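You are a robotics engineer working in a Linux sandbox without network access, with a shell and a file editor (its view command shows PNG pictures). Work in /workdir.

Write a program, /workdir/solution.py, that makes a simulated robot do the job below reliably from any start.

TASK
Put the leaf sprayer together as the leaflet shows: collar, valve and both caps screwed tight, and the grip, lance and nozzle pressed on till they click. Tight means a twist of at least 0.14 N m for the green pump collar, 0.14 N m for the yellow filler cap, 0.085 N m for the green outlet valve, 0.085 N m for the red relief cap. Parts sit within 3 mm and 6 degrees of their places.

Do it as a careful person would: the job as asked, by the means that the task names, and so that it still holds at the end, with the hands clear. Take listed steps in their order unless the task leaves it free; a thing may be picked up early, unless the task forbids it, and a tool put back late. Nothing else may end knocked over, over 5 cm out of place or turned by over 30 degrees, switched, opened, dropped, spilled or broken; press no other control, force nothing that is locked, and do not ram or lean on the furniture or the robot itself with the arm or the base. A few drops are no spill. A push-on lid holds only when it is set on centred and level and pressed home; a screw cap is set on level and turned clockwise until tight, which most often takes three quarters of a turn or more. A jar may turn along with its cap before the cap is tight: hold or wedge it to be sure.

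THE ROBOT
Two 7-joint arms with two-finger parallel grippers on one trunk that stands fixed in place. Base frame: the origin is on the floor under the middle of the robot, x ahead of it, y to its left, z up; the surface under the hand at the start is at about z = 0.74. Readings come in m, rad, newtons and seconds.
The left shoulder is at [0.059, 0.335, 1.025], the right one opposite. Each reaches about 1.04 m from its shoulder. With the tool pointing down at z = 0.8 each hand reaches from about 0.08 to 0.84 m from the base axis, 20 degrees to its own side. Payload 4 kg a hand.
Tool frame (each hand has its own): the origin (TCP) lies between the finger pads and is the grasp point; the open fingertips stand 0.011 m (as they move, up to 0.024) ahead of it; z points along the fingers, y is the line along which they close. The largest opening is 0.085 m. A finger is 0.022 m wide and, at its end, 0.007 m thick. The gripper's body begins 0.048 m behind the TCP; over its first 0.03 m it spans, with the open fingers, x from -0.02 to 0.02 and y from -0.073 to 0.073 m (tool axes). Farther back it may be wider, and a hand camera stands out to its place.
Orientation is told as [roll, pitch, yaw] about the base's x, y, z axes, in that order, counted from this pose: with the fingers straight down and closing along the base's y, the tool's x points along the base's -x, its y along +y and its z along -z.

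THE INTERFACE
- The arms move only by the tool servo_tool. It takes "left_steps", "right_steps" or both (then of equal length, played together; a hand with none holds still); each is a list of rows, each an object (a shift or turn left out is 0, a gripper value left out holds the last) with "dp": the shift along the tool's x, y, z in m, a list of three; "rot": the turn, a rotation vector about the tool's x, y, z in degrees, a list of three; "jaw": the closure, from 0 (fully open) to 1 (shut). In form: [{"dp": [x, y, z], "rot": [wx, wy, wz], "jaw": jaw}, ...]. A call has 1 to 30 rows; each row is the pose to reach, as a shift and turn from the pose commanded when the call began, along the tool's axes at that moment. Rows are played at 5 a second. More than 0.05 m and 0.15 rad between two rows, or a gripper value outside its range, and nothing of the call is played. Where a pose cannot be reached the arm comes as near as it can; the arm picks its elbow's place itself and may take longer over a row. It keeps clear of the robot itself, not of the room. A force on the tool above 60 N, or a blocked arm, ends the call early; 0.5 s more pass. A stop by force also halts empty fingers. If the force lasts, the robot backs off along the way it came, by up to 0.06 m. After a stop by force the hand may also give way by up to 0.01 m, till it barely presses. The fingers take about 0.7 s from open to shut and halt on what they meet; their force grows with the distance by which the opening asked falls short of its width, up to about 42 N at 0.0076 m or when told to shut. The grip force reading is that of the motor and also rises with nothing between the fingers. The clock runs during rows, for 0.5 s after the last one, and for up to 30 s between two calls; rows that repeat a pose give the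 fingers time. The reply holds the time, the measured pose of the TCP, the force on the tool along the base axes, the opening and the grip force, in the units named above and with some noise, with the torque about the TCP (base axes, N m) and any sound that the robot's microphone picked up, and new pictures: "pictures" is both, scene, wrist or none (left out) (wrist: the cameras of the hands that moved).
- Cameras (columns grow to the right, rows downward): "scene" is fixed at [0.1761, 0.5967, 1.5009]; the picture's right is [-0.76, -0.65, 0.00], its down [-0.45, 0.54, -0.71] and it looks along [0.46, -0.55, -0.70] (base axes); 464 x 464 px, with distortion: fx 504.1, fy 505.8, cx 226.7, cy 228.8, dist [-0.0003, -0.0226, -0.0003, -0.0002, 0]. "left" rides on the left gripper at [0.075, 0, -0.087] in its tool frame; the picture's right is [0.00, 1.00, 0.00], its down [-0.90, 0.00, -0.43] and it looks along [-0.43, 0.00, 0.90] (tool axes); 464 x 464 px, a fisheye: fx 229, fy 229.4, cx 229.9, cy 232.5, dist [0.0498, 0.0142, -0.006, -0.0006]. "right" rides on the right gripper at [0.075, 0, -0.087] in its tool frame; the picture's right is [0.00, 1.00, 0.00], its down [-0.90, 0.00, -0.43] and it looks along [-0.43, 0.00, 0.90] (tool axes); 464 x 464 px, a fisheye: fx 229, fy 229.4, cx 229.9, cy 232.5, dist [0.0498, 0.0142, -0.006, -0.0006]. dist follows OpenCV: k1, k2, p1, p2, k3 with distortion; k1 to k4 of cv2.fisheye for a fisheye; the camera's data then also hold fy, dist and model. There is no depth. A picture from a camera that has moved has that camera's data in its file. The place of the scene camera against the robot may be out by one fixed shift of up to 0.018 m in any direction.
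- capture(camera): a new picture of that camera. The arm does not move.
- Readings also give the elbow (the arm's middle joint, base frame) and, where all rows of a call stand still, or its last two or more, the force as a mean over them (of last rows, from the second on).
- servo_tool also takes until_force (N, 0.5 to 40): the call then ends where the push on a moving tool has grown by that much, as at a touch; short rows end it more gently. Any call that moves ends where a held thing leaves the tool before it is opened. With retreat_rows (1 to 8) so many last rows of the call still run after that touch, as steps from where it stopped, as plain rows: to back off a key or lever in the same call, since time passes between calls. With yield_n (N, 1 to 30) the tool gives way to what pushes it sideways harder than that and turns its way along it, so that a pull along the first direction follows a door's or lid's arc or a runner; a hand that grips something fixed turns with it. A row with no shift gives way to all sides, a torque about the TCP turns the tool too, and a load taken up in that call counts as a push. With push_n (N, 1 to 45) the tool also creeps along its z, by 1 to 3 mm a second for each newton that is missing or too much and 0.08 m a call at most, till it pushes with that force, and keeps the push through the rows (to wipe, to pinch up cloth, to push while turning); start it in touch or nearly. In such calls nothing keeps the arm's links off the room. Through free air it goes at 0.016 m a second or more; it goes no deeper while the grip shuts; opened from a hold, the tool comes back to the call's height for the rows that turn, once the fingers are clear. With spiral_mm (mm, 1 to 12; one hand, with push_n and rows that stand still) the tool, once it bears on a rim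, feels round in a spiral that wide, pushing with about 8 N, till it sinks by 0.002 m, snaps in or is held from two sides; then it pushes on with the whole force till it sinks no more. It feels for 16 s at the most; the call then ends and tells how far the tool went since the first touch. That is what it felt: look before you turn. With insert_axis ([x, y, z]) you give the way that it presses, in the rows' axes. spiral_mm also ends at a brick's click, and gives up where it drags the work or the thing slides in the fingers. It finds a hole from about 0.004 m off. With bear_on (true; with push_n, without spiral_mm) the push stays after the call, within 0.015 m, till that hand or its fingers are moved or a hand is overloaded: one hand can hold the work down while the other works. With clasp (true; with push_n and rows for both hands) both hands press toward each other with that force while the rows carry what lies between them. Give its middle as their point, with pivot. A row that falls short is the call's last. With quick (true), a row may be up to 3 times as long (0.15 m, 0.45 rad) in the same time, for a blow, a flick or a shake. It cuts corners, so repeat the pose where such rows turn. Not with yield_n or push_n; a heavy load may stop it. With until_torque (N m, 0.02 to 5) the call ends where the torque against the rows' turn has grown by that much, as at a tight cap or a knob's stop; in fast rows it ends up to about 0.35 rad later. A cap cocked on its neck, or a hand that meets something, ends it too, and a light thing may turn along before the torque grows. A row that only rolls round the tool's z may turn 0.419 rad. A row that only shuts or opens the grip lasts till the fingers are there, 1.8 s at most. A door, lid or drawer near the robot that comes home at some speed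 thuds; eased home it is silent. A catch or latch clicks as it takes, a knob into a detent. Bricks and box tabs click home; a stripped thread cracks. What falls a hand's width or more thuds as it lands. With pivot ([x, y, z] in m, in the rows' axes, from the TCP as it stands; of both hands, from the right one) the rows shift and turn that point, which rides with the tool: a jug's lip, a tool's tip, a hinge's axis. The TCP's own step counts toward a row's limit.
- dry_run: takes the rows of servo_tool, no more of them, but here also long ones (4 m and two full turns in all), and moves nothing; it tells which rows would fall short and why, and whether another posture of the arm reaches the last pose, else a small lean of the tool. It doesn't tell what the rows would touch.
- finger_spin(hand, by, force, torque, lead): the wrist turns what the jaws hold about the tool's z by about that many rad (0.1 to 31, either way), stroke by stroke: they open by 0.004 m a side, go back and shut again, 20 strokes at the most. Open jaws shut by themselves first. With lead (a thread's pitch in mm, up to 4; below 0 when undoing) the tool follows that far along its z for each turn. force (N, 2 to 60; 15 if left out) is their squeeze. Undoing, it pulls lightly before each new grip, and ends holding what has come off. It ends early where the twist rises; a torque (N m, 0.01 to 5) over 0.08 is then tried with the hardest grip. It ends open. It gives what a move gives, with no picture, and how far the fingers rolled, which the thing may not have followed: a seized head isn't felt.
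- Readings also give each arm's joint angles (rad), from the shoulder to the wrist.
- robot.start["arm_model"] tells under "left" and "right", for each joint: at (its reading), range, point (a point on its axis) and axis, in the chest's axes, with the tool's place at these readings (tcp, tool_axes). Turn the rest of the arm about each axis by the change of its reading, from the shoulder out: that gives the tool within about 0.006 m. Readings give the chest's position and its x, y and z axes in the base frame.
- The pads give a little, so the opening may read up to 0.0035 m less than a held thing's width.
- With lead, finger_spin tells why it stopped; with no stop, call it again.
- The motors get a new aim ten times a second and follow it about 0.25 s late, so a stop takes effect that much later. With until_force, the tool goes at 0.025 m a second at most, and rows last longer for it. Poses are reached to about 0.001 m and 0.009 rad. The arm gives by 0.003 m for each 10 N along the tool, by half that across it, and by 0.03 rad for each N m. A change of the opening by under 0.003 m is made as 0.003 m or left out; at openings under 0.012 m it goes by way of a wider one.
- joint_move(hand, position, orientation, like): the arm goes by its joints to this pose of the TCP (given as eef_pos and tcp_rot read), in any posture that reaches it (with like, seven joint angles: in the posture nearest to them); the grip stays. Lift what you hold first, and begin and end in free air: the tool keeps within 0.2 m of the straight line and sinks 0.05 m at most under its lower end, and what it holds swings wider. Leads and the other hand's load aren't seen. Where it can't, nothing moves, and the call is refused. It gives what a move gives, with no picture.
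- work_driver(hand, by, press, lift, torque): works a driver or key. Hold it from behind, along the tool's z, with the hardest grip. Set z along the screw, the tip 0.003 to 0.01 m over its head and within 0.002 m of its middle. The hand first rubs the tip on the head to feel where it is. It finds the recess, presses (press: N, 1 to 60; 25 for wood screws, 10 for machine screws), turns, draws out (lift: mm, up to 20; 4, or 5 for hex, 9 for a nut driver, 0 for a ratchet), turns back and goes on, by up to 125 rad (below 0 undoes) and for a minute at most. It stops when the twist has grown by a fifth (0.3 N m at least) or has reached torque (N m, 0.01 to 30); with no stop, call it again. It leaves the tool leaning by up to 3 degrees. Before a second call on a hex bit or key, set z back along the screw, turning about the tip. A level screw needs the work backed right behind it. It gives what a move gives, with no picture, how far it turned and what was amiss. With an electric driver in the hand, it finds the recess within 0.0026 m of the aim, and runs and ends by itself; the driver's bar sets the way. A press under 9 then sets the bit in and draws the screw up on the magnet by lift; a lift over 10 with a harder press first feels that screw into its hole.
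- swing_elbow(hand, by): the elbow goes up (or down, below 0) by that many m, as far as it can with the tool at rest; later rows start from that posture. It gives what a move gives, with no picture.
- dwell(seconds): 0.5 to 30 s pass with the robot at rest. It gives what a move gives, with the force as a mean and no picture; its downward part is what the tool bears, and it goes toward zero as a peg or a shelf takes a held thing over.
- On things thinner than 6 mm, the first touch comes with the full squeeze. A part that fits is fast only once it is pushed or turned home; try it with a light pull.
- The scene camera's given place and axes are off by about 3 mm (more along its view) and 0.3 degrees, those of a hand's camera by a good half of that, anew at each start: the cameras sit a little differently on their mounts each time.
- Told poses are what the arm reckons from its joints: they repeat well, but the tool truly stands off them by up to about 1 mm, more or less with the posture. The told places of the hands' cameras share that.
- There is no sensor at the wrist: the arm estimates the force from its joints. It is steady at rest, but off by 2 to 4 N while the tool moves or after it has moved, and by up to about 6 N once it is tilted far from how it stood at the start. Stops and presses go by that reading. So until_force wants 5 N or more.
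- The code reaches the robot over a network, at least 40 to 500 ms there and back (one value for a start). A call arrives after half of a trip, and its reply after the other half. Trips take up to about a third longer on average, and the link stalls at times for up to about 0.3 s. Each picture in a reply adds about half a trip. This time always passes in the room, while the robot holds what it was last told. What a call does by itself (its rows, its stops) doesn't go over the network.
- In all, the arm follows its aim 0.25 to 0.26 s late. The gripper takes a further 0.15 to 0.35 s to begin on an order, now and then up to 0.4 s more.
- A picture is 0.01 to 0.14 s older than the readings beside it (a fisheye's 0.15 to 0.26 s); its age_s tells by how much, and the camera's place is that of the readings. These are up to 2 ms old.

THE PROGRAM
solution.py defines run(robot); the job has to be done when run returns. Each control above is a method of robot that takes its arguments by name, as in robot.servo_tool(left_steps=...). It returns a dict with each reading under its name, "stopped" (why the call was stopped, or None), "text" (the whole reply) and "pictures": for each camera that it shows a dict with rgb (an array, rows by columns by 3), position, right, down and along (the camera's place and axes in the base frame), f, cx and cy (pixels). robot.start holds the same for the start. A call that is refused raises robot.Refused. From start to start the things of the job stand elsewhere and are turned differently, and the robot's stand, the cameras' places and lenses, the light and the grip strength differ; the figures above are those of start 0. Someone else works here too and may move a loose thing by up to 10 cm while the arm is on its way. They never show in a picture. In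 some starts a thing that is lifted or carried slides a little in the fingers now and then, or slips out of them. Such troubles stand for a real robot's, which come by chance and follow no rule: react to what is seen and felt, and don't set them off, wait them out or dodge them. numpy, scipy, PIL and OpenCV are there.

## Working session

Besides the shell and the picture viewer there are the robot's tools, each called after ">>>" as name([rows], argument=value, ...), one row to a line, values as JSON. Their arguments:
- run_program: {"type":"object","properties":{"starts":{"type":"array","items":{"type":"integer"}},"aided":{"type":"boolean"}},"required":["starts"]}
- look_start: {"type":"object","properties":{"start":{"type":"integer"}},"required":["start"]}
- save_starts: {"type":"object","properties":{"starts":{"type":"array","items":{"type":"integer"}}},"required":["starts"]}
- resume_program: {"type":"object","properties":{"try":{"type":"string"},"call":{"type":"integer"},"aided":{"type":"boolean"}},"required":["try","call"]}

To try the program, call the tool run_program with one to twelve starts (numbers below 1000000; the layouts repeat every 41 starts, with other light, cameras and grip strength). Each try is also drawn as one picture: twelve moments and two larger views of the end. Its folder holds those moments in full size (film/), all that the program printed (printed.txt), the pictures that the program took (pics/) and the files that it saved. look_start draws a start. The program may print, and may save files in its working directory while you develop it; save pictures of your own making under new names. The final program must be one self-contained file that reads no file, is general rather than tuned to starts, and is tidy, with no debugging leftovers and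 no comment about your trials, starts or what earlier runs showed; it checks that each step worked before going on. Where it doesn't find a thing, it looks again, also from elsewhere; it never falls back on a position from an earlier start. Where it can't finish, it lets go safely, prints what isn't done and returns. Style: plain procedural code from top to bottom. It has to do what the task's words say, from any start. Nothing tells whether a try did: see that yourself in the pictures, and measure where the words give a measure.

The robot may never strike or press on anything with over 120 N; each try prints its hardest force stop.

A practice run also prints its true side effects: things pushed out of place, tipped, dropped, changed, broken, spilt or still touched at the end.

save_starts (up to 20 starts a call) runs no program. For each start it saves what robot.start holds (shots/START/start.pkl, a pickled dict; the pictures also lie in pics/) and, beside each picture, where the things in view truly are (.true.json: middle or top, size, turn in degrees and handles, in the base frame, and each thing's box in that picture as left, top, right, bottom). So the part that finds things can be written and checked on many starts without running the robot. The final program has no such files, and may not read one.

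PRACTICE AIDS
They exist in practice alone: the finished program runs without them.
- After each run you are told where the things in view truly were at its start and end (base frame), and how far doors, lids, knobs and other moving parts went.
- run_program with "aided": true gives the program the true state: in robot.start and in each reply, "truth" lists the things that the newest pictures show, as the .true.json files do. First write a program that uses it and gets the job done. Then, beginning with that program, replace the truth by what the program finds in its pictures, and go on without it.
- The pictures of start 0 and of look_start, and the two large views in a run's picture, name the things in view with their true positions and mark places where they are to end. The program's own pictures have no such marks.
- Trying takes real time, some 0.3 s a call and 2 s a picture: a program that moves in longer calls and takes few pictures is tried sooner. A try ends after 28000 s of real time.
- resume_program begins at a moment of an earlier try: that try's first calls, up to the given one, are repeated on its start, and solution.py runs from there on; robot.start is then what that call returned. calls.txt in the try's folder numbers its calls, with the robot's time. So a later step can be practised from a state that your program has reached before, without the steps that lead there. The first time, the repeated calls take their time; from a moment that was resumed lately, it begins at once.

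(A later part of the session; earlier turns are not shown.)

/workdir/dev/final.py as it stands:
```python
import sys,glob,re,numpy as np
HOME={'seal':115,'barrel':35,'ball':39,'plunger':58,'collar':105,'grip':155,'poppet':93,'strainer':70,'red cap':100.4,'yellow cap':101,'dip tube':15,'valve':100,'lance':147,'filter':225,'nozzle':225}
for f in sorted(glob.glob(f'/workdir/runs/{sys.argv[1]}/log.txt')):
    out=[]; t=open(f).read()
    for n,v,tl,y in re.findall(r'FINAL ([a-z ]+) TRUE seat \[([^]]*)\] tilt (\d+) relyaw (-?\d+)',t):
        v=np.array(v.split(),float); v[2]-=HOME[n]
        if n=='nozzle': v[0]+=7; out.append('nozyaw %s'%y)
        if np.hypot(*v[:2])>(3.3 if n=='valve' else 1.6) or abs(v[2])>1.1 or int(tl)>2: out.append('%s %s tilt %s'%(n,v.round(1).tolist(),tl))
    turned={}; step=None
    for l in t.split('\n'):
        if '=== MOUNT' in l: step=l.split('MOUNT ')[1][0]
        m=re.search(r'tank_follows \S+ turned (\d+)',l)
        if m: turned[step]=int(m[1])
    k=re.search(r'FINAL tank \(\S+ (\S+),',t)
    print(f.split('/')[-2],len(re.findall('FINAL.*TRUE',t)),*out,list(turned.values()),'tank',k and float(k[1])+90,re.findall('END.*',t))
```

```bash
cd /workdir; grep -n -E "MOUNT|TROUBLE|track_tank|FINAL|DEV|HEARD|has_dropped_in True" runs/029_start101/log.txt | cut -c1-150 | awk '/track_tank/{ if(p!=substr($0,index($0," at "),10)){print; p=substr($0,index($0," at "),10)}; next} {print}' | grep -v -E "track_tank True sup [0-9.]+ at \[6(0[89]|1[012])\." | head -120
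```

```text
46:  54.7 === MOUNT seal call 31
69: 112.9  DEV OVER seal 126.0
70: 112.9  TROUBLE in insert the seal has slipped
80: 118.2 === MOUNT seal call 48
106: 159.9 has_dropped_in True TRUE seat [  0.   -0.5 115.4] tilt 0 relyaw 72 cpu 12.2
107: 159.9 === MOUNT barrel call 61
131: 189.3 === MOUNT ball call 72
138: 194.4  TROUBLE in take the ball lies otherwise than it seemed
147: 198.3 === MOUNT ball call 76
170: 218.3 === MOUNT plunger call 87
190: 236.6  DEV OVER plunger 138.5072932641591
191: 236.6  TROUBLE in insert the plunger has slipped
204: 242.4 === MOUNT plunger call 103
279: 363.2 track_tank True sup 0.89 at [369.3 171.9 739.6] 13.0 err [ 0.1 -1.  -9. ] -0.0 cpu 0.0
285: 370.6 has_dropped_in True TRUE seat [-2.3  4.3 48.9] tilt 6 relyaw 51 cpu 43.6
286: 370.6 === MOUNT collar call 148
303: 392.8  track_tank True sup 0.84 at [371.2 172.2 740.5] 13.0 err [ 2.  -0.6 -8.1] -0.0 cpu 0.1
310: 403.0  track_tank True sup 0.88 at [371.5 171.8 740. ] 12.7 err [ 1.3 -0.  -8.6] -0.3 cpu 0.1
317: 411.6  track_tank True sup 0.84 at [371.1 172.4 740.5] 12.8 err [ 0.8  0.6 -8.1] -0.2 cpu 0.1
324: 421.7   track_tank True sup 0.24 at [371.5 172.1 739.5] 12.5 err [ 1.3 -0.8 -9.1] -0.5 cpu 0.8
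328: 426.7   track_tank True sup 0.21 at [371.2 172.2 739.5] 12.7 err [ 0.9 -0.6 -9.1] -0.3 cpu 0.8
332: 431.4   track_tank True sup 0.25 at [371.7 172.2 739.7] 12.9 err [ 1.  -0.7 -8.9] 0.9 cpu 0.8
340: 445.6  track_tank True sup 0.83 at [371.4 172.6 740.3] 12.8 err [ 0.7 -0.4 -8.3] 0.8 cpu 0.1
347: 453.9   track_tank True sup 0.24 at [371.7 172.2 739.6] 12.4 err [ 1.  -0.7 -9. ] 0.4 cpu 0.9
351: 459.0   track_tank True sup 0.18 at [371.2 172.2 739.4] 12.6 err [ 0.5 -0.8 -9.2] 0.6 cpu 0.8
355: 463.7   track_tank True sup 0.28 at [371.7 172.6 739.5] 12.9 err [ 1.  -0.4 -9.1] 0.9 cpu 0.8
370: 485.1   track_tank True sup 0.45 at [371.8 172.9 739.9] 12.5 err [ 0.1 -0.1 -8.7] 0.5 cpu 0.5
382: 490.5   track_tank True sup 0.70 at [371.7 172.4 739.6] 12.4 err [ 0.  -0.6 -9. ] 0.4 cpu 0.1
386: 492.1   track_tank True sup 0.68 at [371.8 172.7 739.8] 12.3 err [ 0.1 -0.2 -8.8] 0.3 cpu 0.1
390: 493.8   track_tank True sup 0.71 at [372.1 172.4 739.9] 12.5 err [ 0.4 -0.5 -8.7] 0.5 cpu 0.1
394: 495.4   track_tank True sup 0.70 at [371.9 172.5 739.7] 12.4 err [ 1.2 -0.4 -8.9] 0.4 cpu 0.1
398: 497.1   track_tank True sup 0.73 at [372.1 172.6 739.7] 12.4 err [ 1.4 -0.4 -8.9] 0.4 cpu 0.1
402: 498.8   track_tank True sup 0.76 at [367.7 171.7 740. ] 8.2 err [ 1.3 -0.6 -8.6] 0.2 cpu 0.1
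407: 503.2 === MOUNT grip call 217
422: 520.2  track_tank True sup 0.90 at [367.8 171.8 739.9] 8.2 err [ 1.3 -0.5 -8.7] 0.2 cpu 0.1
432: 530.1  #229 servo l 4  p [  1.3  58.  189.6] sl 8 yaw -81.8 F [ 1.7  0.1 23.8] Tz -0.02 w 39.7 q [ 0.3 -0.2  1.  -0.4] HEARD snap 
437: 534.4 === MOUNT poppet call 232
440: 534.4 DEV DEEP poppet
445: 537.9  TROUBLE in take the poppet is not where it was
450: 542.4   track_tank True sup 0.94 at [366.4 171.6 739.4] 8.0 err [-0.  -0.6 -9.2] -0.0 cpu 0.1
451: 542.4 === MOUNT poppet call 236
455: 544.7  track_tank True sup 0.81 at [367.1 171.  739.3] 7.9 err [ 0.7 -1.3 -9.3] -0.1 cpu 0.1
459: 548.0  track_tank True sup 0.91 at [366.4 172.1 740.1] 7.9 err [-0.  -0.1 -8.5] -0.1 cpu 0.1
469: 562.0  TROUBLE in take the poppet is not where it was
474: 566.7   track_tank True sup 0.94 at [366.3 171.6 740. ] 8.0 err [-0.1 -0.7 -8.6] -0.0 cpu 0.1
475: 566.7 === MOUNT poppet call 244
484: 579.5  track_tank True sup 0.90 at [367.  171.7 740.1] 8.1 err [ 0.5 -0.5 -8.5] 0.1 cpu 0.1
488: 588.1  track_tank True sup 0.85 at [367.1 171.4 740.1] 8.1 err [ 0.7 -0.9 -8.5] 0.1 cpu 0.1
503: 622.5  track_tank True sup 0.63 at [372.1 173.7 748.1] 7.8 err [ 5.7  1.4 -0.5] -0.2 cpu 0.1
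507: 633.6  track_tank True sup 0.91 at [366.1 173.4 739.8] 8.1 err [-0.4  1.1 -8.8] 0.1 cpu 0.1
511: 641.6  track_tank True sup 0.77 at [365.9 172.6 739.7] 8.2 err [-0.5  0.3 -8.9] 0.2 cpu 0.1
523: 666.3  track_tank True sup 0.61 at [377.5 163.1 748.3] 5.3 cpu 0.1
535: 694.4  track_tank True sup 0.65 at [379.1 155.7 748.4] 4.4 cpu 0.1
566: 764.0  TROUBLE in take the fingers met something on their way to the poppet
571: 767.3   track_tank True sup 0.80 at [367.3 168.4 740.6] 8.8 err [-0.7  0.3 -8. ] -0.2 cpu 0.1
572: 767.3 === MOUNT poppet call 291
576: 771.0  track_tank True sup 0.58 at [367.5 172.6 743.8] 8.3 err [-0.5  4.4 -4.8] -0.7 cpu 0.1
588: 797.8  track_tank True sup 0.84 at [366.7 170.2 741.5] 9.1 err [-1.3  2.  -7.1] 0.1 cpu 0.1
592: 806.5  track_tank True sup 0.82 at [367.2 168.7 740.1] 8.8 err [-0.8  0.5 -8.5] -0.2 cpu 0.1
604: 830.4  TROUBLE in take the poppet is not where it was
609: 835.6   track_tank True sup 0.84 at [368.6 167.2 740.1] 8.9 err [ 0.6 -1.  -8.5] -0.1 cpu 0.1
610: 835.6 === MOUNT poppet call 306
614: 838.9  track_tank True sup 0.59 at [379.1 161.  748.1] 9.1 cpu 0.1
618: 842.8  track_tank True sup 0.85 at [368.6 167.4 739.8] 9.0 err [ 0.6 -0.8 -8.8] -0.0 cpu 0.1
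622: 850.9  track_tank True sup 0.70 at [369.  166.1 740.1] 8.3 cpu 0.1
634: 881.6  track_tank True sup 0.84 at [368.3 167.5 740.1] 8.9 err [ 0.3 -0.6 -8.5] -0.1 cpu 0.1
660: 929.7   track_tank True sup 0.85 at [368.6 167.4 739.7] 9.0 err [ 0.6 -0.8 -8.9] -0.0 cpu 0.1
683: 954.7   track_tank True sup 0.86 at [367.4 161.2 740.4] 9.8 err [ 0.8 -0.9 -8.2] -0.2 cpu 0.1
685: 954.7 === MOUNT strainer call 342
707: 984.1   track_tank True sup 0.83 at [366.9 162.4 740.3] 9.7 err [ 0.4  0.3 -8.3] -0.3 cpu 0.1
722: 999.1   track_tank True sup 0.78 at [367.8 162.1 739.9] 10.1 err [ 0.2  1.  -8.7] 0.1 cpu 0.1
724: 999.1 === MOUNT red cap call 361
739:1017.4  track_tank True sup 0.72 at [367.7 162.1 739.8] 10.1 err [ 0.1  1.  -8.8] 0.1 cpu 0.1
746:1024.2  track_tank True sup 0.77 at [367.5 162.  739.4] 10.1 err [-0.1  0.9 -9.2] 0.1 cpu 0.1
752:1031.5  track_tank True sup 0.78 at [367.2 162.3 739.6] 10.0 err [-0.3  1.2 -9. ] 0.0 cpu 0.1
759:1040.8   track_tank True sup 0.18 at [367.1 162.2 739. ] 10.2 err [-0.5  1.1 -9.6] 0.2 cpu 1.3
765:1048.5  track_tank True sup 0.68 at [366.8 161.7 739.6] 10.0 err [-0.8  0.5 -9. ] 0.0 cpu 0.1
778:1063.9  track_tank True sup 0.68 at [366.4 161.3 739.7] 10.0 err [-0.2  1.2 -8.9] 0.0 cpu 0.1
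785:1071.5   track_tank True sup 0.17 at [366.3 160.8 739.1] 10.2 err [-0.3  0.7 -9.5] 0.2 cpu 1.3
791:1079.2  track_tank True sup 0.70 at [366.  160.6 739.6] 10.1 err [-0.6  0.5 -9. ] 0.1 cpu 0.1
798:1087.1   track_tank True sup 0.18 at [365.7 160.2 739.2] 10.3 err [ 0.1  1.1 -9.4] 0.3 cpu 1.3
804:1094.9  track_tank True sup 0.70 at [365.2 159.9 739.9] 10.2 err [-0.3  0.8 -8.7] 0.2 cpu 0.1
811:1102.5   track_tank True sup 0.18 at [365.3 159.8 739.2] 10.3 err [-0.3  0.7 -9.4] 0.3 cpu 1.3
817:1110.2  track_tank True sup 0.69 at [365.1 160.1 739.5] 10.2 err [-0.5  0.9 -9.1] 0.2 cpu 0.1
824:1118.0   track_tank True sup 0.18 at [364.9 160.  739.1] 10.3 err [-0.6  0.9 -9.5] 0.3 cpu 1.5
830:1126.0  track_tank True sup 0.67 at [365.2 160.4 740. ] 10.1 err [-0.4  1.3 -8.6] 0.1 cpu 0.1
837:1133.5   track_tank True sup 0.17 at [365.3 160.2 739.1] 10.3 err [-0.3  1.1 -9.5] 0.3 cpu 1.5
843:1141.5  track_tank True sup 0.69 at [365.1 160.2 739.7] 10.2 err [-0.4  1.1 -8.9] 0.2 cpu 0.1
850:1146.6   track_tank True sup 0.70 at [365.2 160.2 739.7] 10.1 err [-0.4  1.1 -8.9] 0.1 cpu 0.2
854:1148.4   track_tank True sup 0.69 at [365.1 160.4 739.7] 10.2 err [-0.4  1.3 -8.9] 0.2 cpu 0.2
858:1150.2   track_tank True sup 0.69 at [364.9 160.3 739.8] 10.1 err [-0.7  1.2 -8.8] 0.1 cpu 0.2
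862:1152.0   track_tank True sup 0.67 at [365.1 160.4 740.1] 10.1 err [-0.5  1.3 -8.5] 0.1 cpu 0.2
870:1155.5   track_tank True sup 0.69 at [365.3 158.9 739.8] 7.4 err [-0.6  0.6 -8.8] 0.4 cpu 0.2
875:1160.0 === MOUNT yellow cap call 455
891:1181.5  track_tank True sup 0.73 at [365.6 158.9 739.2] 7.6 err [-0.2  0.6 -9.4] 0.6 cpu 0.1
898:1188.4  track_tank True sup 0.78 at [365.7 158.2 739.1] 7.2 err [-0.2  0.9 -9.5] 0.2 cpu 0.1
906:1200.8  track_tank True sup 0.75 at [365.4 158.  739.4] 7.3 err [-0.5  0.7 -9.2] 0.3 cpu 0.1
917:1216.6   track_tank True sup 0.10 at [365.5 158.1 739.4] 7.3 err [-0.4  0.8 -9.2] 0.3 cpu 1.6
921:1221.9   track_tank True sup 0.05 at [365.4 158.1 739.7] 7.2 err [-0.5  0.8 -8.9] 0.2 cpu 1.3
929:1236.5  track_tank True sup 0.69 at [365.2 158.5 739.3] 7.4 err [-0.7  1.2 -9.3] 0.4 cpu 0.1
940:1250.7   track_tank True sup 0.10 at [365.1 158.4 739.5] 7.3 err [-0.8  0.1 -9.1] 0.3 cpu 1.4
944:1255.9   track_tank True sup 0.14 at [365.3 158.5 739.6] 7.1 err [-0.6  0.2 -9. ] 0.1 cpu 1.2
952:1270.3  track_tank True sup 0.69 at [365.1 158.9 739.4] 7.4 err [-0.8  0.6 -9.2] 0.4 cpu 0.1
959:1278.3   track_tank True sup 0.04 at [365.3 159.1 739.5] 7.2 err [-0.6  0.8 -9.1] 0.2 cpu 1.3
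963:1281.1   track_tank True sup 0.71 at [365.4 159.1 739.4] 7.2 err [-0.5  0.8 -9.2] 0.2 cpu 0.2
967:1282.9   track_tank True sup 0.70 at [365.3 159.1 739.2] 7.2 err [-0.6  0.8 -9.4] 0.2 cpu 0.2
971:1284.7   track_tank True sup 0.71 at [365.2 159.  739.5] 7.2 err [-0.7  0.7 -9.1] 0.2 cpu 0.2
983:1290.0   track_tank True sup 0.67 at [370.  159.2 739.7] 2.9 err [ 0.3  0.7 -8.9] -0.1 cpu 0.2
988:1294.6 === MOUNT dip tube call 521
1003:1313.5  track_tank True sup 0.81 at [369.5 158.8 739. ] 2.8 err [-0.2  0.3 -9.6] -0.2 cpu 0.1
1008:1320.7  DEV OVER dip tube 106.79641136288814
1009:1320.7  TROUBLE in insert the dip tube has slipped
1018:1326.5   track_tank True sup 0.73 at [369.4 158.8 739.5] 2.9 err [-0.3  0.3 -9.1] -0.1 cpu 0.1
1019:1326.5 === MOUNT dip tube call 537
1023:1328.5  track_tank True sup 0.78 at [368.9 158.5 739.7] 2.9 err [-0.8  0.  -8.9] -0.1 cpu 0.1
1027:1331.9  track_tank True sup 0.77 at [369.4 158.3 739.7] 2.9 err [-0.3 -0.2 -8.9] -0.1 cpu 0.2
1031:1337.3  track_tank True sup 0.70 at [369.1 158.2 738.8] 2.9 err [-0.6 -0.3 -9.8] -0.1 cpu 0.1
1039:1345.0  track_tank True sup 0.69 at [369.2 159.2 739.7] 2.8 err [-0.5  0.7 -8.9] -0.2 cpu 0.1
1051:1357.6  track_tank True sup 0.58 at [384.4 155.3 748.3] 4.1 cpu 0.1
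1059:1370.7  track_tank True sup 0.56 at [385.5 156.9 748.6] 3.6 cpu 0.1
```

```bash
cd /workdir; sed -n 168,290p runs/029_start101/log.txt | cut -c1-220; cat runs/029_start101/printed.txt | head -40
```

```text
 218.3 > check_seat ball
 218.3  track_tank True sup 0.80 at [610.5 -50.2 748.4] 0.2 err [ 0.5 -0.7 -0.2] 0.2 cpu 0.1
 218.3 === MOUNT plunger call 87
 218.3 has_dropped_in False  cpu 0.0
 218.3 plan_move left slant 0 lean 0 w 8+16 cpu 0.0
 218.3 > take plunger
 221.3  #88 servo l 7  p [ 60.7 260.9 160.2] sl 0 yaw -59.9 F [-0.6 -0.2  1. ] Tz 0.02 w 24.0 q [ 0.9  0.1  1.3 -0.7]  
 221.3  picture 32
 221.3  look_closely True sup 0.62 err [0.1 0.3 0.1] tilt 0/0 cpu 0.1
 224.8  #90 servo l 11 {'until_force': 7} p [ 60.6 260.4 114.4] sl 0 yaw -59.9 F [ 1.   0.9 -0.4] Tz -0.06 w 24.0 q [ 0.9  0.1  1.2 -0.7]  
 226.4  #91 servo l 1  p [ 60.6 260.4 114.6] sl 0 yaw -59.9 F [ 0.9  0.9 -0.3] Tz -0.05 w 8.1 q [ 0.9  0.1  1.2 -0.7]  
 228.0  #92 servo l 4  p [ 60.3 260.4 150.1] sl 0 yaw -59.9 F [ 1.2  0.1 -0.8] Tz -0.11 w 8.1 q [ 0.9  0.1  1.3 -0.7]  
 228.0 > insert left plunger
 231.1  #93 servo l 11  p [ -0.6  57.9 261.3] sl 0 yaw -89.7 F [ 1.  -1.2  0.1] Tz -0.06 w 8.1 q [ 0.9  0.   1.7 -0.5]  
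 231.1  picture 33
 231.1  look_in_hand sup 0.85 moved [0.  0.3 0.2] [-0.1  0.  -0. ] err [-0.1 -0.6 -0.5] tilt 0/0 | before err [-0.2 -0.2 -0.3] tilt 0/0
 231.1  bring target z 64.7 cpu 0.2
 231.1  track_tank True sup 0.81 at [611.1 -50.  748.3] 0.2 err [ 1.1 -0.5 -0.3] 0.2 cpu 0.1
 232.7  #95 servo l 2 {'until_force': 7} p [  0.2  57.7 252.4] sl 0 yaw -89.7 F [ 0.2 -0.3  0.9] Tz -0.15 w 8.1 q [ 0.9  0.   1.6 -0.5]  
 233.9  #96 servo l 1  p [  0.1  57.7 252.9] sl 0 yaw -89.7 F [-0.2  0.3  0.1] Tz -0.14 w 16.7 q [ 0.9  0.   1.6 -0.5]  
 235.3  #97 servo l 3  p [ -0.8  58.3 297.9] sl 0 yaw -89.7 F [1.1 0.  0. ] Tz -0.03 w 16.7 q [ 0.9  0.   1.8 -0.5]  
 236.6  #98 servo l 1  p [ -0.8  58.2 298. ] sl 0 yaw -89.7 F [ 1.1  0.  -0. ] Tz -0.04 w 0.0 q [ 0.9  0.   1.8 -0.5]  
 236.6  DEV OVER plunger 138.5072932641591
 236.6  TROUBLE in insert the plunger has slipped
 236.6 > recover plunger
 236.6  > put_away left
 237.6   #99 servo l 1  p [ -0.8  58.2 298. ] sl 0 yaw -89.7 F [ 1.1  0.  -0. ] Tz -0.02 w 0.0 q [ 0.9  0.   1.8 -0.5]  
 238.9   #100 servo l 1  p [ -0.8  58.2 298. ] sl 0 yaw -89.7 F [ 1.1  0.  -0. ] Tz -0.03 w 8.1 q [ 0.9  0.   1.8 -0.5]  
 240.3   #101 servo l 4  p [ -0.1  58.3 330.3] sl 0 yaw -89.6 F [ 0.7 -0.4 -0.4] Tz -0.07 w 8.1 q [ 1.   0.   2.  -0.5]  
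 240.3   HEADROOM 62
 240.3  > relocate_tank
 242.4   #102 servo l 5  p [-17.5   6.  225.3] sl 0 yaw -110.1 F [ 1.6 -1.4  1.2] Tz -0.20 w 8.1 q [ 0.9 -0.   1.6 -0.3]  
 242.4   picture 34
 242.4   track_tank True sup 0.80 at [610.  -50.2 748.2] 0.2 err [ 0.  -0.7 -0.4] 0.2 cpu 0.1
 242.4  > check_seat ball
 242.4   track_tank True sup 0.80 at [610.  -50.2 748.2] 0.2 err [ 0.  -0.7 -0.4] 0.2 cpu 0.1
 242.4 === MOUNT plunger call 103
 242.4 > search_round plunger
 247.7  #104 servo l 19  p [-64.1  81.  274.1] sl 24 yaw 12.5 F [ 0.6 -0.5  2.1] Tz 0.04 w 8.1 q [ 0.4  0.4  0.8 -2.1]  
 247.7  picture 35
 247.7  track_tank True sup 0.77 at [610.1 -49.4 748.6] 0.2 err [ 0.1  0.1 -0. ] 0.2 cpu 0.0
 247.7  search_parts missing ['plunger'] cpu 0.7
 247.7  > park left
 253.0   #106 servo l 16  p [-127.   609.8  252.2] sl 0 yaw -19.9 F [0.3 0.2 0.3] Tz -0.09 w 8.1 q [ 0.5  0.4  1.3 -0.6]  
 257.3  #107 servo r 17  p [-63.6  34.6 272.4] sl 24 yaw 167.6 F [ 2.6 -0.3  0.2] Tz 0.11 w 8.1 q [ 0.4  0.1  0.8 -2.3]  
 257.3  picture 36
 257.3  track_tank True sup 0.80 at [610.6 -48.8 748.4] 0.1 err [ 0.6  0.7 -0.2] 0.1 cpu 0.0
 257.3  search_parts missing ['plunger'] cpu 2.8
 263.2  #109 servo r 9  p [ 61.5 100.7 183.4] sl 12 yaw -129.8 F [ 1.7 -0.6  0.6] Tz 0.19 w 8.1 q [ 1.  -0.1  1.3 -1.3]  
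 263.2  picture 37
 263.2  track_tank True sup 0.80 at [610.  -49.4 748.4] 0.1 err [-0.   0.1 -0.2] 0.1 cpu 0.0
 263.2  search_parts missing ['plunger'] cpu 3.4
 269.5  #111 servo r 8  p [-158.8  125.4  181.4] sl 0 yaw -149.7 F [ 1.8  0.  -0.5] Tz -0.02 w 8.1 q [ 0.7 -0.1  1.2 -1.9]  
 269.5  picture 38
 269.5  track_tank True sup 0.65 at [610.4 -48.3 748.4] 0.2 err [ 0.4  1.2 -0.2] 0.2 cpu 0.0
 269.5  search_parts missing ['plunger'] cpu 1.3
 274.3  #113 servo r 11  p [  68.4 -104.8  186. ] sl 12 yaw -170.0 F [ 2.2 -1.   0.1] Tz 0.02 w 8.1 q [ 0.7 -0.   1.  -1.7]  
 274.3  picture 39
 274.3  track_tank True sup 0.87 at [609.8 -48.7 748.6] 0.1 err [-0.2  0.8  0. ] 0.1 cpu 0.0
 274.3  search_parts missing ['plunger'] cpu 2.3
 279.3  #115 servo r 7  p [-146.   -93.5  189.7] sl 0 yaw 170.1 F [ 2.3 -0.8  0.2] Tz 0.06 w 8.1 q [ 0.4  0.1  1.  -2.1]  
 279.3  picture 40
 279.3  track_tank True sup 0.85 at [609.6 -48.4 748.4] 0.1 err [-0.4  1.1 -0.2] 0.1 cpu 0.0
 279.3  search_parts missing ['plunger'] cpu 2.7
 287.3  #117 servo r 19  p [ 37.2 271.7 167.5] sl 24 yaw -68.3 F [ 1.5 -0.2 -0.9] Tz 0.08 w 8.1 q [ 1.1 -0.3  1.1 -0.5]  
 287.3  picture 41
 287.3  track_tank True sup 0.59 at [610.5 -48.9 748.6] -0.4 cpu 0.0
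 287.3  search_parts missing ['plunger'] cpu 3.5
 294.6  #119 servo r 12  p [-317.7  112.2  181.6] sl 0 yaw -109.8 F [ 1.2 -1.5 -1.5] Tz 0.13 w 8.1 q [ 0.5 -0.3  1.  -1.5]  
 294.6  picture 42
 294.6  track_tank False sup 0.00 at [610.5 -48.9 748.6] -0.4 err [0.5 0.6 0. ] -0.4 cpu 0.0
 294.6  search_parts missing ['plunger'] cpu 3.0
 300.2  #121 servo r 7  p [-191.9  294.   174.4] sl 12 yaw -89.6 F [ 2.7 -1.7 -1.2] Tz 0.11 w 8.1 q [ 0.9 -0.3  1.1 -1.2]  
 300.2  picture 43
 300.2  track_tank False sup 0.00 at [610.5 -48.9 748.6] -0.4 err [0.5 0.6 0. ] -0.4 cpu 0.0
 300.2  search_parts missing ['plunger'] cpu 1.1
 305.7  #123 servo r 16  p [-296.2  -96.1  180.6] sl 0 yaw 169.8 F [ 1.   0.  -0.4] Tz 0.10 w 8.1 q [ 0.2  0.1  0.9 -2.4]  
 305.7  picture 44
 305.7  track_tank True sup 0.80 at [609.6 -47.6 748.6] 0.9 err [-0.4  1.9 -0. ] 0.9 cpu 0.1
 305.7  search_parts missing ['plunger'] cpu 1.8
 311.6  #125 servo r 14  p [  97.6 -317.9  190.5] sl 0 yaw -150.0 F [ 1.4 -1.2  0.3] Tz 0.12 w 8.1 q [ 0.9  0.   1.5 -1. ]  
 311.6  picture 45
 311.6  track_tank False sup 0.00 at [609.6 -47.6 748.6] 0.9 err [-0.4  1.9 -0. ] 0.9 cpu 0.0
 311.6  search_parts missing ['plunger'] cpu 2.5
 319.9  #127 servo r 22  p [-298.7  314.2  181.6] sl 0 yaw -9.9 F [-0.4 -0.4 -1. ] Tz 0.07 w 8.1 q [ 0.9 -0.4  1.4  0.1]  
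 319.9  picture 46
 319.9  track_tank False sup 0.07 at [609.6 -47.6 748.6] 0.9 err [ 240.3 -220.5   -0. ] -12.1 cpu 0.1
 319.9  search_parts missing ['plunger'] cpu 3.4
 329.2  #129 servo r 23  p [-162.5 -315.1  189.3] sl 0 yaw -150.1 F [ 1.8  0.6 -0.2] Tz 0.14 w 8.1 q [ 0.3  0.2  1.  -0.9]  
 329.2  picture 47
 329.2  track_tank False sup 0.13 at [609.6 -47.6 748.6] 0.9 cpu 0.1
 329.2  search_parts missing ['plunger'] cpu 4.0
 337.6  #131 servo r 15  p [-289.9 -317.9  180.7] sl 0 yaw 129.9 F [ 1.  -1.  -0.5] Tz -0.06 w 8.1 q [ 0.1  0.5  0.9 -2.2]  
 337.6  picture 48
 337.6  track_tank False sup 0.00 at [609.6 -47.6 748.6] 0.9 cpu 0.0
 337.6  search_parts missing ['plunger'] cpu 3.6
 337.6 > relocate_tank
 346.1  #133 servo r 18  p [-13.8  12.3 224.1] sl 0 yaw -130.2 F [ 0.2 -1.   0.3] Tz 0.03 w 8.1 q [ 0.8  0.   1.4 -1.2]  
 346.1  picture 49
 346.1  track_tank False sup 0.03 at [609.6 -47.6 748.6] 0.9 cpu 0.0
 346.1  > find_tank
 347.9   #135 servo r 3  p [-24.    9.2 295.1] sl 0 yaw -130.3 F [ 1.4 -2.4 -0.8] Tz -0.03 w 8.1 q [ 0.8  0.   1.6 -1.2]  
 347.9   picture 50
 350.3   #137 servo r 5  p [ -60.3 -136.5  295. ] sl 0 yaw -150.1 F [ 1.4  0.4 -0.9] Tz 0.04 w 8.1 q [ 0.5  0.1  1.4 -1.3]  
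 350.3   picture 51
 354.4   #139 servo r 11  p [-95.4 170.9 287.2] sl 12 yaw -89.1 F [ 2.   0.7 -0.2] Tz 0.08 w 8.1 q [ 0.7 -0.2  1.3 -0.9]  
 354.4   picture 52
 358.2   #141 servo r 9  p [ 32.9 -67.1 286.7] sl 12 yaw -89.3 F [2.  0.4 0.2] Tz 0.06 w 8.1 q [ 0.6 -0.2  1.3 -0.4]  
 358.2   picture 53
 363.2   #143 servo r 15  p [-125.2   67.8  294.8] sl 0 yaw 169.9 F [ 2.2 -0.3 -0.4] Tz 0.10 w 8.1 q [ 0.6  0.2  1.5 -2.4]  
 363.2   picture 54
 363.2 track_tank True sup 0.89 at [369.3 171.9 739.6] 13.0 err [ 0.1 -1.  -9. ] -0.0 cpu 0.0
 367.3 #145 servo r 9  p [ -8.2  56.8 216.3] sl 24 yaw 168.3 F [ 1.7  0.5 -1.4] Tz 0.05 w 8.1 q [ 0.6  0.1  0.7 -2.7]  
 367.3 picture 55
 370.6 #147 servo r 10  p [-11.   72.3 213.2] sl 0 yaw -129.9 F [ 1.4 -0.5 -0.9] Tz 0.02 w 8.1 q [ 0.9 -0.1  1.5 -1.8]  
 370.6 picture 56
 370.6 look_at_rod True sup 0.61 top [ -5.4  68.2 166.4] err [-0.3 -0.5 -0.1] tilt 6/6 cpu 0.4
 370.6 has_dropped_in True TRUE seat [-2.3  4.3 48.9] tilt 6 relyaw 51 cpu 43.6
 370.6 === MOUNT collar call 148
 370.6 has_dropped_in False  cpu 0.0
 370.6 plan_move left slant 4 lean 4 w 54+16 cpu 0.4
 370.6 > take collar
 370.6  > park right
let go over the neck: seal
Trouble: the seal has slipped
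Trouble: the ball lies otherwise than it seemed
let go over the neck: plunger
Trouble: the plunger has slipped
Trouble: the poppet is not where it was
Trouble: the poppet is not where it was
Trouble: the fingers met something on their way to the poppet
Trouble: the poppet is not where it was
let go over the neck: dip tube
Trouble: the dip tube has slipped
Trouble: the filter is not where it was
Trouble: no free way for the left hand
The sprayer is put together.
```

```bash
cd /workdir; n=$(grep -n "DEV OVER strainer" runs/029_start82/log.txt | cut -d: -f1); sed -n "$((n-8)),$((n+110))p" runs/029_start82/log.txt | grep -v -E "servo|joint|swing" | cut -c1-200; cat runs/029_start82/printed.txt | head -40
```

```text
 464.8  picture 74
 464.8  look_in_hand sup 0.67 moved [-0.2  0.1 -0.8] [ 0.  -0.2  0. ] err [ 0.7  1.2 -0.7] tilt 0/1 | before err [ 0.8  1.6 -1.5] tilt 0/1
 464.8  bring target z 75.4 cpu 0.5
 464.8  track_tank True sup 0.78 at [ 647.3 -102.9  747.4] -6.5 err [-1.3  0.7 -1.2] -0.5 cpu 0.1
 470.4  DEV OVER strainer 108.79184632087168
 470.4  TROUBLE in insert the strainer has slipped
 470.4 > recover strainer
 470.4  > put_away right
 473.7  > relocate_tank
 475.5   picture 75
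 475.5   track_tank True sup 0.79 at [ 648.4 -102.6  748.5] -6.5 err [-0.2  1.  -0.1] -0.5 cpu 0.1
 475.5 === MOUNT strainer call 231
 475.5 > search_round strainer
 477.1  picture 76
 477.1  track_tank True sup 0.77 at [ 649.8 -102.5  747.8] -6.5 err [ 1.1  1.2 -0.8] -0.5 cpu 0.1
 477.1  search_parts missing ['strainer'] cpu 0.0
 481.7  picture 77
 481.7  track_tank True sup 0.81 at [ 648.3 -103.8  748.4] -6.2 err [-0.4 -0.2 -0.2] -0.2 cpu 0.1
 481.7  search_parts missing ['strainer'] cpu 0.0
 483.9  picture 78
 483.9  track_tank True sup 0.47 at [656.8 -95.3 748.8] -3.6 err [8.1 8.3 0.2] 2.4 cpu 0.1
 483.9  search_parts missing ['strainer'] cpu 1.0
 487.2  picture 79
 487.2  track_tank True sup 0.60 at [648.7 -96.  748.5] -6.9 err [ 0.1  7.7 -0.1] -0.9 cpu 0.1
 487.2  search_parts missing [] cpu 0.7
 487.2  search_parts missing [] cpu 0.7
 487.2 has_dropped_in False  cpu 3.5
 487.2 plan_move None cpu 1.7
 487.2 plan_move None cpu 2.0
 487.2 plan_move None cpu 2.4
 487.2 plan_move None cpu 2.6
 487.2 plan_move None cpu 2.9
 487.2 plan_move None cpu 3.2
 487.2 plan_move None cpu 0.2
 487.2 > recover strainer
 487.2  > relocate_tank
 511.9   picture 80
 511.9   track_tank True sup 0.78 at [ 648.5 -103.4  748.1] -6.7 err [-0.2  0.2 -0.5] -0.7 cpu 0.1
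 511.9 === MOUNT strainer call 241
 511.9 > search_round strainer
 515.4  picture 81
 515.4  track_tank False sup 0.00 at [ 648.5 -103.4  748.1] -6.7 cpu 0.1
 515.4  search_parts missing ['strainer'] cpu 0.0
 521.9  picture 82
 521.9  track_tank False sup 0.00 at [ 648.5 -103.4  748.1] -6.7 err [-0.2  0.2 -0.5] -0.7 cpu 0.1
 521.9  search_parts missing ['strainer'] cpu 0.3
 525.0  picture 83
 525.0  track_tank True sup 0.73 at [ 647.3 -102.6  748.6] -6.5 err [-1.4  1.  -0. ] -0.5 cpu 0.1
 525.0  search_parts missing ['strainer'] cpu 0.7
 528.3  picture 84
 528.3  track_tank True sup 0.70 at [ 647.9 -103.5  748.1] -6.5 err [-0.7  0.1 -0.5] -0.5 cpu 0.1
 528.3  search_parts missing ['strainer'] cpu 0.6
 532.9  picture 85
 532.9  track_tank False sup 0.00 at [ 647.9 -103.5  748.1] -6.5 cpu 0.1
 532.9  search_parts missing ['strainer'] cpu 0.2
 538.2  picture 86
 538.2  track_tank True sup 0.75 at [ 648.3 -101.2  748.5] -6.1 err [-0.4  2.5 -0.1] -0.1 cpu 0.1
 538.2  search_parts missing ['strainer'] cpu 0.0
 542.1  picture 87
 542.1  track_tank True sup 0.68 at [ 647.9 -102.5  748.8] -6.4 err [-0.8  1.1  0.2] -0.4 cpu 0.1
 542.1  search_parts missing ['strainer'] cpu 1.7
 547.0  picture 88
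 547.0  track_tank True sup 0.66 at [ 648.3 -103.1  748.6] -6.2 err [-0.4  0.5 -0. ] -0.2 cpu 0.1
 547.0  search_parts missing ['strainer'] cpu 2.6
 552.8  picture 89
 552.8  track_tank False sup 0.00 at [ 648.3 -103.1  748.6] -6.2 err [-0.4  0.5 -0. ] -0.2 cpu 0.1
 552.8  search_parts missing ['strainer'] cpu 2.5
 560.2  picture 90
 560.2  track_tank False sup 0.35 at [ 648.3 -103.1  748.6] -6.2 cpu 0.1
 560.2  search_parts missing [] cpu 3.5
 566.0  picture 91
 566.0  track_tank False sup 0.00 at [ 648.3 -103.1  748.6] -6.2 cpu 0.1
 566.0  search_parts missing ['strainer'] cpu 2.8
 575.7  picture 92
 575.7  track_tank False sup 0.00 at [ 648.3 -103.1  748.6] -6.2 err [-0.4  0.5 -0. ] -0.2 cpu 0.1
 575.7  search_parts missing ['strainer'] cpu 3.8
 584.2  picture 93
 584.2  track_tank True sup 0.79 at [ 649.7 -103.8  748.7] -6.3 err [ 1.  -0.2  0.1] -0.3 cpu 0.1
 584.2  search_parts missing ['strainer'] cpu 1.9
 589.8  picture 94
 589.8  track_tank False sup 0.00 at [ 649.7 -103.8  748.7] -6.3 cpu 0.1
 589.8  search_parts missing [] cpu 1.7
 599.3  picture 95
 599.3  track_tank False sup 0.00 at [ 649.7 -103.8  748.7] -6.3 cpu 0.1
 599.3  search_parts missing ['strainer'] cpu 0.2
 602.1  picture 96
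 602.1  track_tank False sup 0.00 at [ 649.7 -103.8  748.7] -6.3 cpu 0.1
let go over the neck: plunger
Trouble: the plunger has slipped
let go over the neck: strainer
Trouble: the strainer has slipped
Trouble: no hand can take the strainer
Trouble: the strainer is not to be seen
Trouble: the strainer is not to be seen
Trouble: the strainer is not to be seen
Trouble: the strainer is not to be seen
Trouble: the strainer is not to be seen
Trouble: the strainer is not to be seen
Trouble: the strainer is not to be seen
Not done: strainer, red cap, yellow cap, dip tube, valve, lance, filter, nozzle
```

```bash
cd /workdir; cat src/d_motion.py
```

```text
# ---------------------------------------------------------------- moving

class Trouble(Exception):
    """A step did not go as planned."""


def attempt(step, *arguments):
    """Runs a step, and tells whether it went through."""
    try:
        step(*arguments)
    except Trouble as trouble:
        print("Trouble:", trouble)
        return False
    return True


def order(control, **arguments):
    try:
        state.reading = getattr(state.robot, control)(**arguments)
    except state.robot.Refused as refusal:
        raise Trouble("the robot refused a move (%s)" % refusal)
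    state.clicked |= any(sound in str(state.reading.get("heard")) for sound in ("click", "snap"))
    return state.reading


def measured(hand):
    R = Rotation.from_euler("xyz", state.reading[hand + "_tcp_rot"]).as_matrix()
    return pose(np.multiply(state.reading[hand + "_eef_pos"], 1000), R) @ DOWNWARD


def joints(hand):
    return np.array(state.reading[hand + "_joint angles"], float)


def opening(hand):
    return 1000 * state.reading[hand + "_grip_width"]


def force(hand):
    return np.array(state.reading.get(hand + "_mean force", state.reading[hand + "_wrist_force"]), float)


def other(hand):
    return HANDS[hand == "left"]


def jaw(width):
    return float(np.clip(1 - width / FULL_OPENING, 0, 1))


def set_jaws(hand, width):
    order("servo_tool", **{hand + "_steps": [{"jaw": jaw(width)}]})
    return opening(hand)


def play(hand, poses, width=None, **options):
    """Plays the poses as rows and keeps track of the commanded pose. False if the rows were stopped."""
    while poses:
        start, rows = state.aim[hand], []
        for T in poses[:30]:
            D = inverse(start) @ T
            rot = Rotation.from_matrix(D[:3, :3]).as_rotvec(degrees=True)
            rows.append({"dp": (D[:3, 3] / 1000).tolist(), "rot": rot.tolist()})
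            if width is not None:
                rows[-1]["jaw"] = jaw(width)
            if np.linalg.norm(rot) > 150:
                break
        played, poses = poses[:len(rows)], poses[len(rows):]
        reply = order("servo_tool", **{hand + "_steps": rows}, **options)
        state.aim[hand] = played[-1]
        if reply["stopped"]:
            here = measured(hand)
            way = [T for A, B in zip([start] + played, played) for T in line(A, B, 0.3, 0.3)]
            on_the_way = "row's line" in reply["text"]
            state.aim[hand] = min(way, key=lambda T: np.hypot(*gap(T, here))) if on_the_way else here
            return False
    return True


def settle(hand):
    """With the tool in free air, its measured pose tells what the commanded one is. True if they agreed."""
    here = measured(hand)
    far, bent = gap(here, state.aim[hand])
    state.aim[hand] = here if far > 1.5 or bent > 1.2 else line(state.aim[hand], here, far / 2.5 + 1e-6, 360)[0]
    return far < 3 and bent < 2


def through(hand, goals, step):
    return [T for A, B in zip((state.aim[hand], *goals), goals) for T in line(A, B, step)]


def glide(hand, *goals, width=None, step=25):
    """Moves through free air along straight lines."""
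    way = through(hand, goals, step)
    arrived = play(hand, way + way[-1:], width)
    return settle(hand) and arrived


def feel(hand, *goals, step=4.5, newtons=7):
    """Moves slowly through the goals and stops at a touch. Gives how far short of the last one the tool stands."""
    play(hand, through(hand, goals, step), until_force=newtons)
    return gap(measured(hand), goals[-1])[0]


def pushing(hand, T, newtons):
    """The pose to command so that the tool, held at T, pushes straight down with this force: the arm gives."""
    push = -newtons * Z
    step = np.r_[0.15 * (push + T[:3, 2] * (T[:3, 2] @ push)), 0, 0, 0]
    elbow = np.multiply(state.reading[hand + "_elbow"], 1000)
    for joint in (mirrored(hand, pose(SHOULDER))[:3, 3], elbow, wrist(T)):
        give = np.cross(T[:3, 3] - joint, push) / JOINT_STIFFNESS
        step += np.r_[np.cross(give, T[:3, 3] - joint), np.degrees(give)]
    return nudged(T, step)


def load(hand, width=None):
    """Points that cover the hand and what it holds, in the tool's frame."""
    points = hand_shape(round(opening(hand) if width is None else width))[1]
    if state.held.get(hand):
        name, T = state.held[hand]
        points = np.vstack([points, carry(T, part_skin(name))])
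    return points


def hand_solids(hand):
    return placed(measured(hand), hand_shape(round(opening(hand)))[0])


def carried(hands=HANDS):
    """The solids of what the hands hold."""
    held = [placed(measured(hand) @ H, part_solids(name)) for hand, (name, H) in state.held.items() if hand in hands]
    return np.vstack([NOTHING] + held)


def outward(hand, point):
    """The level direction from the shoulder to the point."""
    return unit((point - mirrored(hand, pose(SHOULDER))[:3, 3]) * [1, 1, 0])


def raised(hand, T, points, level, lean=-90):
    """T with at least this lean outward and the points above the level, the arm neither stretched nor upright."""
    ahead = outward(hand, T[:3, 3])
    T = nudged(T, np.r_[0, 0, 0, max(0, lean - 90 + angle(T[:3, 2], ahead)) * np.cross(ahead, Z)])
    T = mirrored(hand, shifted(T, max(0, level - carry(T, points)[:, 2].min()) * Z))
    w = wrist(T) - SHOULDER
    out = np.hypot(w[0], w[1])
    nearest = 0.22 * UPPER_ARM + np.sqrt(max(FOREARM ** 2 - (0.975 * UPPER_ARM - w[2]) ** 2, 0))
    farthest = np.sqrt(max((REACH - 1) ** 2 - w[2] ** 2, 0))
    return mirrored(hand, shifted(T, (np.clip(out, nearest, farthest) - out) * unit(w * [1, 1, 0])))


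def swing(hand, A, qa, qb):
    """The tool's poses after A while the joints go evenly from qa to qb, without the last one."""
    n = int(abs(qb - qa).max() / 0.02) + 2
    off = A[:3, 3] - tool_pose(hand, qa)[:3, 3]
    return [shifted(tool_pose(hand, qa + (qb - qa) * k / n), off * (1 - k / n)) for k in range(1, n)]


def thinned(start, poses):
    """As few of the poses as will do for rows."""
    way, last = [], start
    for T, following in zip(poses, poses[1:]):
        far, bent = gap(last, following)
        if far > 42 or bent > 7.8:
            way, last = way + line(last, T, 45, 8.2), T
    return way + line(last, poses[-1], 45, 8.2)


def is_free(start, way, points, solids, margin):
    """Whether the way keeps the margin, or at least as much room as there is at its ends."""
    margin = min([margin] + [clearance(solids, carry(T, points)) - 1 for T in (start, way[-1])])
    fine = (T for A, B in zip([start] + way, way) for T in line(A, B, 15, 5))
    return all(clearance(solids, carry(T, points), max(margin, 0)) >= margin for T in fine)


def route(hand, goal, q_goal, points, by_joints):
    """A free way to the goal: the poses up, across and down, and the joint angles at the end of the way across."""
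    start, solids = state.aim[hand], np.vstack([obstacles(), hand_solids(other(hand)), carried([other(hand)])])
    q_start, direct = posture(hand, start, joints(hand)), line(start, goal)
    near = gap(start, goal)[0] < 110 and abs(q_goal - q_start).max() < 0.6
    if near and not by_joints and is_free(start, direct, points, solids, 8):
        return [], direct, [], q_goal
    blanket, margin = np.vstack([solids, slab(TABLE_TOP + (150 if by_joints else 100))]), 50 if by_joints else 18
    overhead = min(80 if by_joints else 64, headroom(start) - 1, headroom(goal) - 1)
    limits = np.abs([JOINT_LIMITS, q_start, q_goal]).max(0)
    for beyond, lean, level in itertools.product((0.04, np.inf), (-90, 0, 14, 28), TABLE_TOP + CRUISING_HEIGHTS):
        A, B = raised(hand, start, points, level, lean), raised(hand, goal, points, level, lean)
        qa, qb = posture(hand, A, q_start), posture(hand, B, q_goal)
        if (np.abs([qa, qb]) > limits + beyond).any():
            continue
        across = [T if by_joints else raised(hand, T, points, level) for T in swing(hand, A, qa, qb)]
        up, across, down = line(start, A), thinned(A, across + [B]), line(B, goal)
        fine = (T for P, Q in zip([A] + across, across) for T in line(P, Q, 20, 5))
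        if (min(map(headroom, up + across + down)) > overhead
                and is_free(start, up, points, solids, 10) and is_free(B, down, points, solids, 10)
                and all(clearance(blanket, carry(T, points), 60) > margin for T in fine)):
            return up, across, down, qb
    raise Trouble("no free way for the %s hand" % hand)


def drive(hand, goal, width, by_joints):
    """Follows a free way to the goal, by the joints where the arm has to change its posture. True if it gets there."""
    q = posture(hand, goal)
    q = posture(hand, goal, beyond=1) if q is None else q
    if q is None:
        raise Trouble("the %s hand does not reach its place" % hand)
    by_joints = by_joints or q[5] * joints(hand)[5] < 0 or joints(hand)[1] < 0
    up, across, down, q = route(hand, goal, q, np.vstack([load(hand), load(hand, width)]), by_joints)
    if by_joints:
        unhindered = play(hand, up)
        if unhindered:
            rpy = Rotation.from_matrix((across[-1] @ DOWNWARD)[:3, :3]).as_euler("xyz")
            order("joint_move", hand=hand, position=(across[-1][:3, 3] / 1000).tolist(), orientation=rpy.tolist(),
                  like=q.tolist())
            state.aim[hand] = across[-1]
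            unhindered = not state.reading["stopped"] and play(hand, down + [goal], width)
    else:
        way = up + across + down
        way = [T for before, T in zip([state.aim[hand]] + way, way) if max(gap(before, T)) > 0.01]
        unhindered = play(hand, way + [goal], width)
    there = settle(hand)
    if not unhindered:
        raise Trouble("the %s hand was stopped on its way" % hand)
    return there


def travel(hand, goal, width=None):
    """Takes the hand to the goal after the other hand has made room. A goal that it fails at is shunned after that."""
    if state.at_work == other(hand):
        park(other(hand))
    state.at_work = hand
    state.shunned[hand].append(wrist(goal))
    if not (drive(hand, goal, width, False) or drive(hand, goal, width, True)):
        raise Trouble("the %s hand does not get to its place" % hand)
    state.shunned[hand].pop()
    if abs(joints(hand)[2]) > 0.9 and joints(hand)[1] > 0.45:
        order("swing_elbow", hand=hand, by=0.3)
        settle(hand)


def park(hand):
    state.at_work = hand
    for yaw in sorted((90, 180, 250), key=lambda a: abs(wrapped(a - heading(-mirrored(hand, state.aim[hand])[:3, 0])))):
        goal = mirrored(hand, pose((480, 560, 1000)) @ turn(Z, yaw) @ DOWNWARD)
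        if posture(hand, goal) is not None:
            travel(hand, goal)
            break
    state.at_work = None


def reachable(hand, poses, beyond=0):
    """The posture at the first of the poses, if the arm gets from there to the others too."""
    found = []
    for T in poses:
        found.append(posture(hand, T, beyond=beyond))
        shunned = any(np.linalg.norm(wrist(T) - place) < 35 for place in state.shunned[hand])
        if shunned or found[-1] is None or abs(found[-1] - found[0]).max() > 0.9:
            return None
    return found[0]


def effort(hand, q, before=None):
    """A price for a posture: for its distance from the one before, a nearly straight wrist and a stretched elbow."""
    before = joints(hand) if before is None else before
    return (0.35 * abs(q - before).max() + 1.5 * (q[5] * before[5] < 0) + 12 * max(0, 0.5 - abs(q[5]))
            + 4 * max(0, 0.7 - q[3]) + 10 * max(0, 0.3 - q[1]) + 2 * max(0, abs(q[6]) - 2.5))


def viewpoint(target, distance, hands, unlike, slopes):
    """The hand and tool pose from which the target is best seen.

    If possible that is not from the places in unlike, and within the range of slopes away from straight above.
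    """
    solids, choices = obstacles(), []
    busy = np.vstack([NOTHING] + [hand_solids(hand) for hand in state.held if hand not in hands])
    blockers = solids[distances(solids, target[None])[:, 0] > 12]
    for hand in hands:
        hinge = np.cross(outward(hand, target), Z)
        for lean in range(0, 60, 12):
            for yaw in range(0, 360, 20):
                T = pose(target) @ turn(hinge, lean) @ turn(Z, yaw) @ DOWNWARD @ pose((-18, 0, -distance))
                q = reachable(hand, [T])
                if q is not None:
                    side = unit(carry(T, CAMERA) - target)
                    alike = sum(max(0, 32 - angle(side, unit(eye - target))) for eye in unlike)
                    change = 2.5 * (state.at_work == other(hand))
                    beside = abs(angle(side, Z) - np.clip(angle(side, Z), *slopes))
                    choices.append((lean / 20 + effort(hand, q) + (alike + beside) / 6 + change, hand, T))
    best = None
    for price, hand, T in sorted(choices, key=lambda c: c[0]):
        if best and price >= best[0]:
            break
        if clearance(solids, carry(T, load(hand))) > 14 and clearance(busy, carry(T, load(hand)), 30) > 28:
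            price += 8 * hidden(blockers, carry(T, CAMERA), target + 12 * np.array([X, -X, Y, -Y])).mean()
            if not best or price < best[0]:
                best = price, hand, T
    return best and best[1:]
```

```bash
cd /workdir; export OMP_NUM_THREADS=1 OPENBLAS_NUM_THREADS=1; python dev/final.py '029_*' 2>&1 | cut -c1-220 | head -80; n=$(grep -n "DEV OVER dip" runs/029_start81/log.txt | cut -d: -f1); cat runs/029_start81/printed.txt
```

```text
029_start101 15 seal [-0.5, 0.5, -8.6] tilt 0 barrel [-0.5, 0.5, -8.6] tilt 0 ball [-2.4, -0.5, -9.0] tilt 6 plunger [-0.5, 0.5, -9.1] tilt 1 collar [-0.5, 0.5, -9.1] tilt 0 grip [0.5, 0.5, -9.1] tilt 1 poppet [-0.5, 0.9
029_start104 14 ball [-0.5, -1.5, 0.0] tilt 5 grip [-0.2, 1.6, -0.1] tilt 1 nozyaw 1 [724, 732, 724, 720] tank -13.0 ['END real 2611 cpu 268']
029_start72 15 ball [0.5, 1.9, 0.0] tilt 3 nozyaw -3 nozzle [-0.3, 1.5, 0.4] tilt 3 [727, 727, 726, 736] tank -16.0 ['END real 2941 cpu 307']
029_start73 15 ball [-2.6, -0.4, 0.0] tilt 7 nozyaw 4 [727, 728, 727, 731] tank -20.0 ['END real 2673 cpu 286']
029_start77 15 ball [-1.2, -0.3, 0.0] tilt 9 valve [-3.5, 1.2, -0.1] tilt 0 nozyaw 1 [735, 724, 731, 704] tank -14.0 ['END real 2666 cpu 283']
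029_start78 15 ball [-0.7, 1.0, 0.0] tilt 6 grip [1.8, -0.4, -0.1] tilt 1 nozyaw -1 [723, 723, 736, 750] tank -17.0 ['END real 2664 cpu 298']
029_start81 15 ball [1.9, 0.8, 0.0] tilt 54 nozyaw 0 [725, 737, 726, 712] tank -21.0 ['END real 3239 cpu 336']
029_start82 7 ball [-0.8, 0.9, 0.0] tilt 16 grip [1.4, -0.9, -0.1] tilt 1 [726] tank -6.0 ['END real 2787 cpu 530']
Trouble: the left hand was stopped on its way
let go over the neck: plunger
Trouble: the plunger has slipped
let go over the neck: dip tube
Trouble: the dip tube has slipped
Trouble: the dip tube is not where it was
Trouble: the dip tube is not where it was
Trouble: no hand can take the dip tube
Trouble: the dip tube is not to be seen
let go over the neck: filter
Trouble: the filter has slipped
Trouble: the nozzle is not where it was
The sprayer is put together.
```

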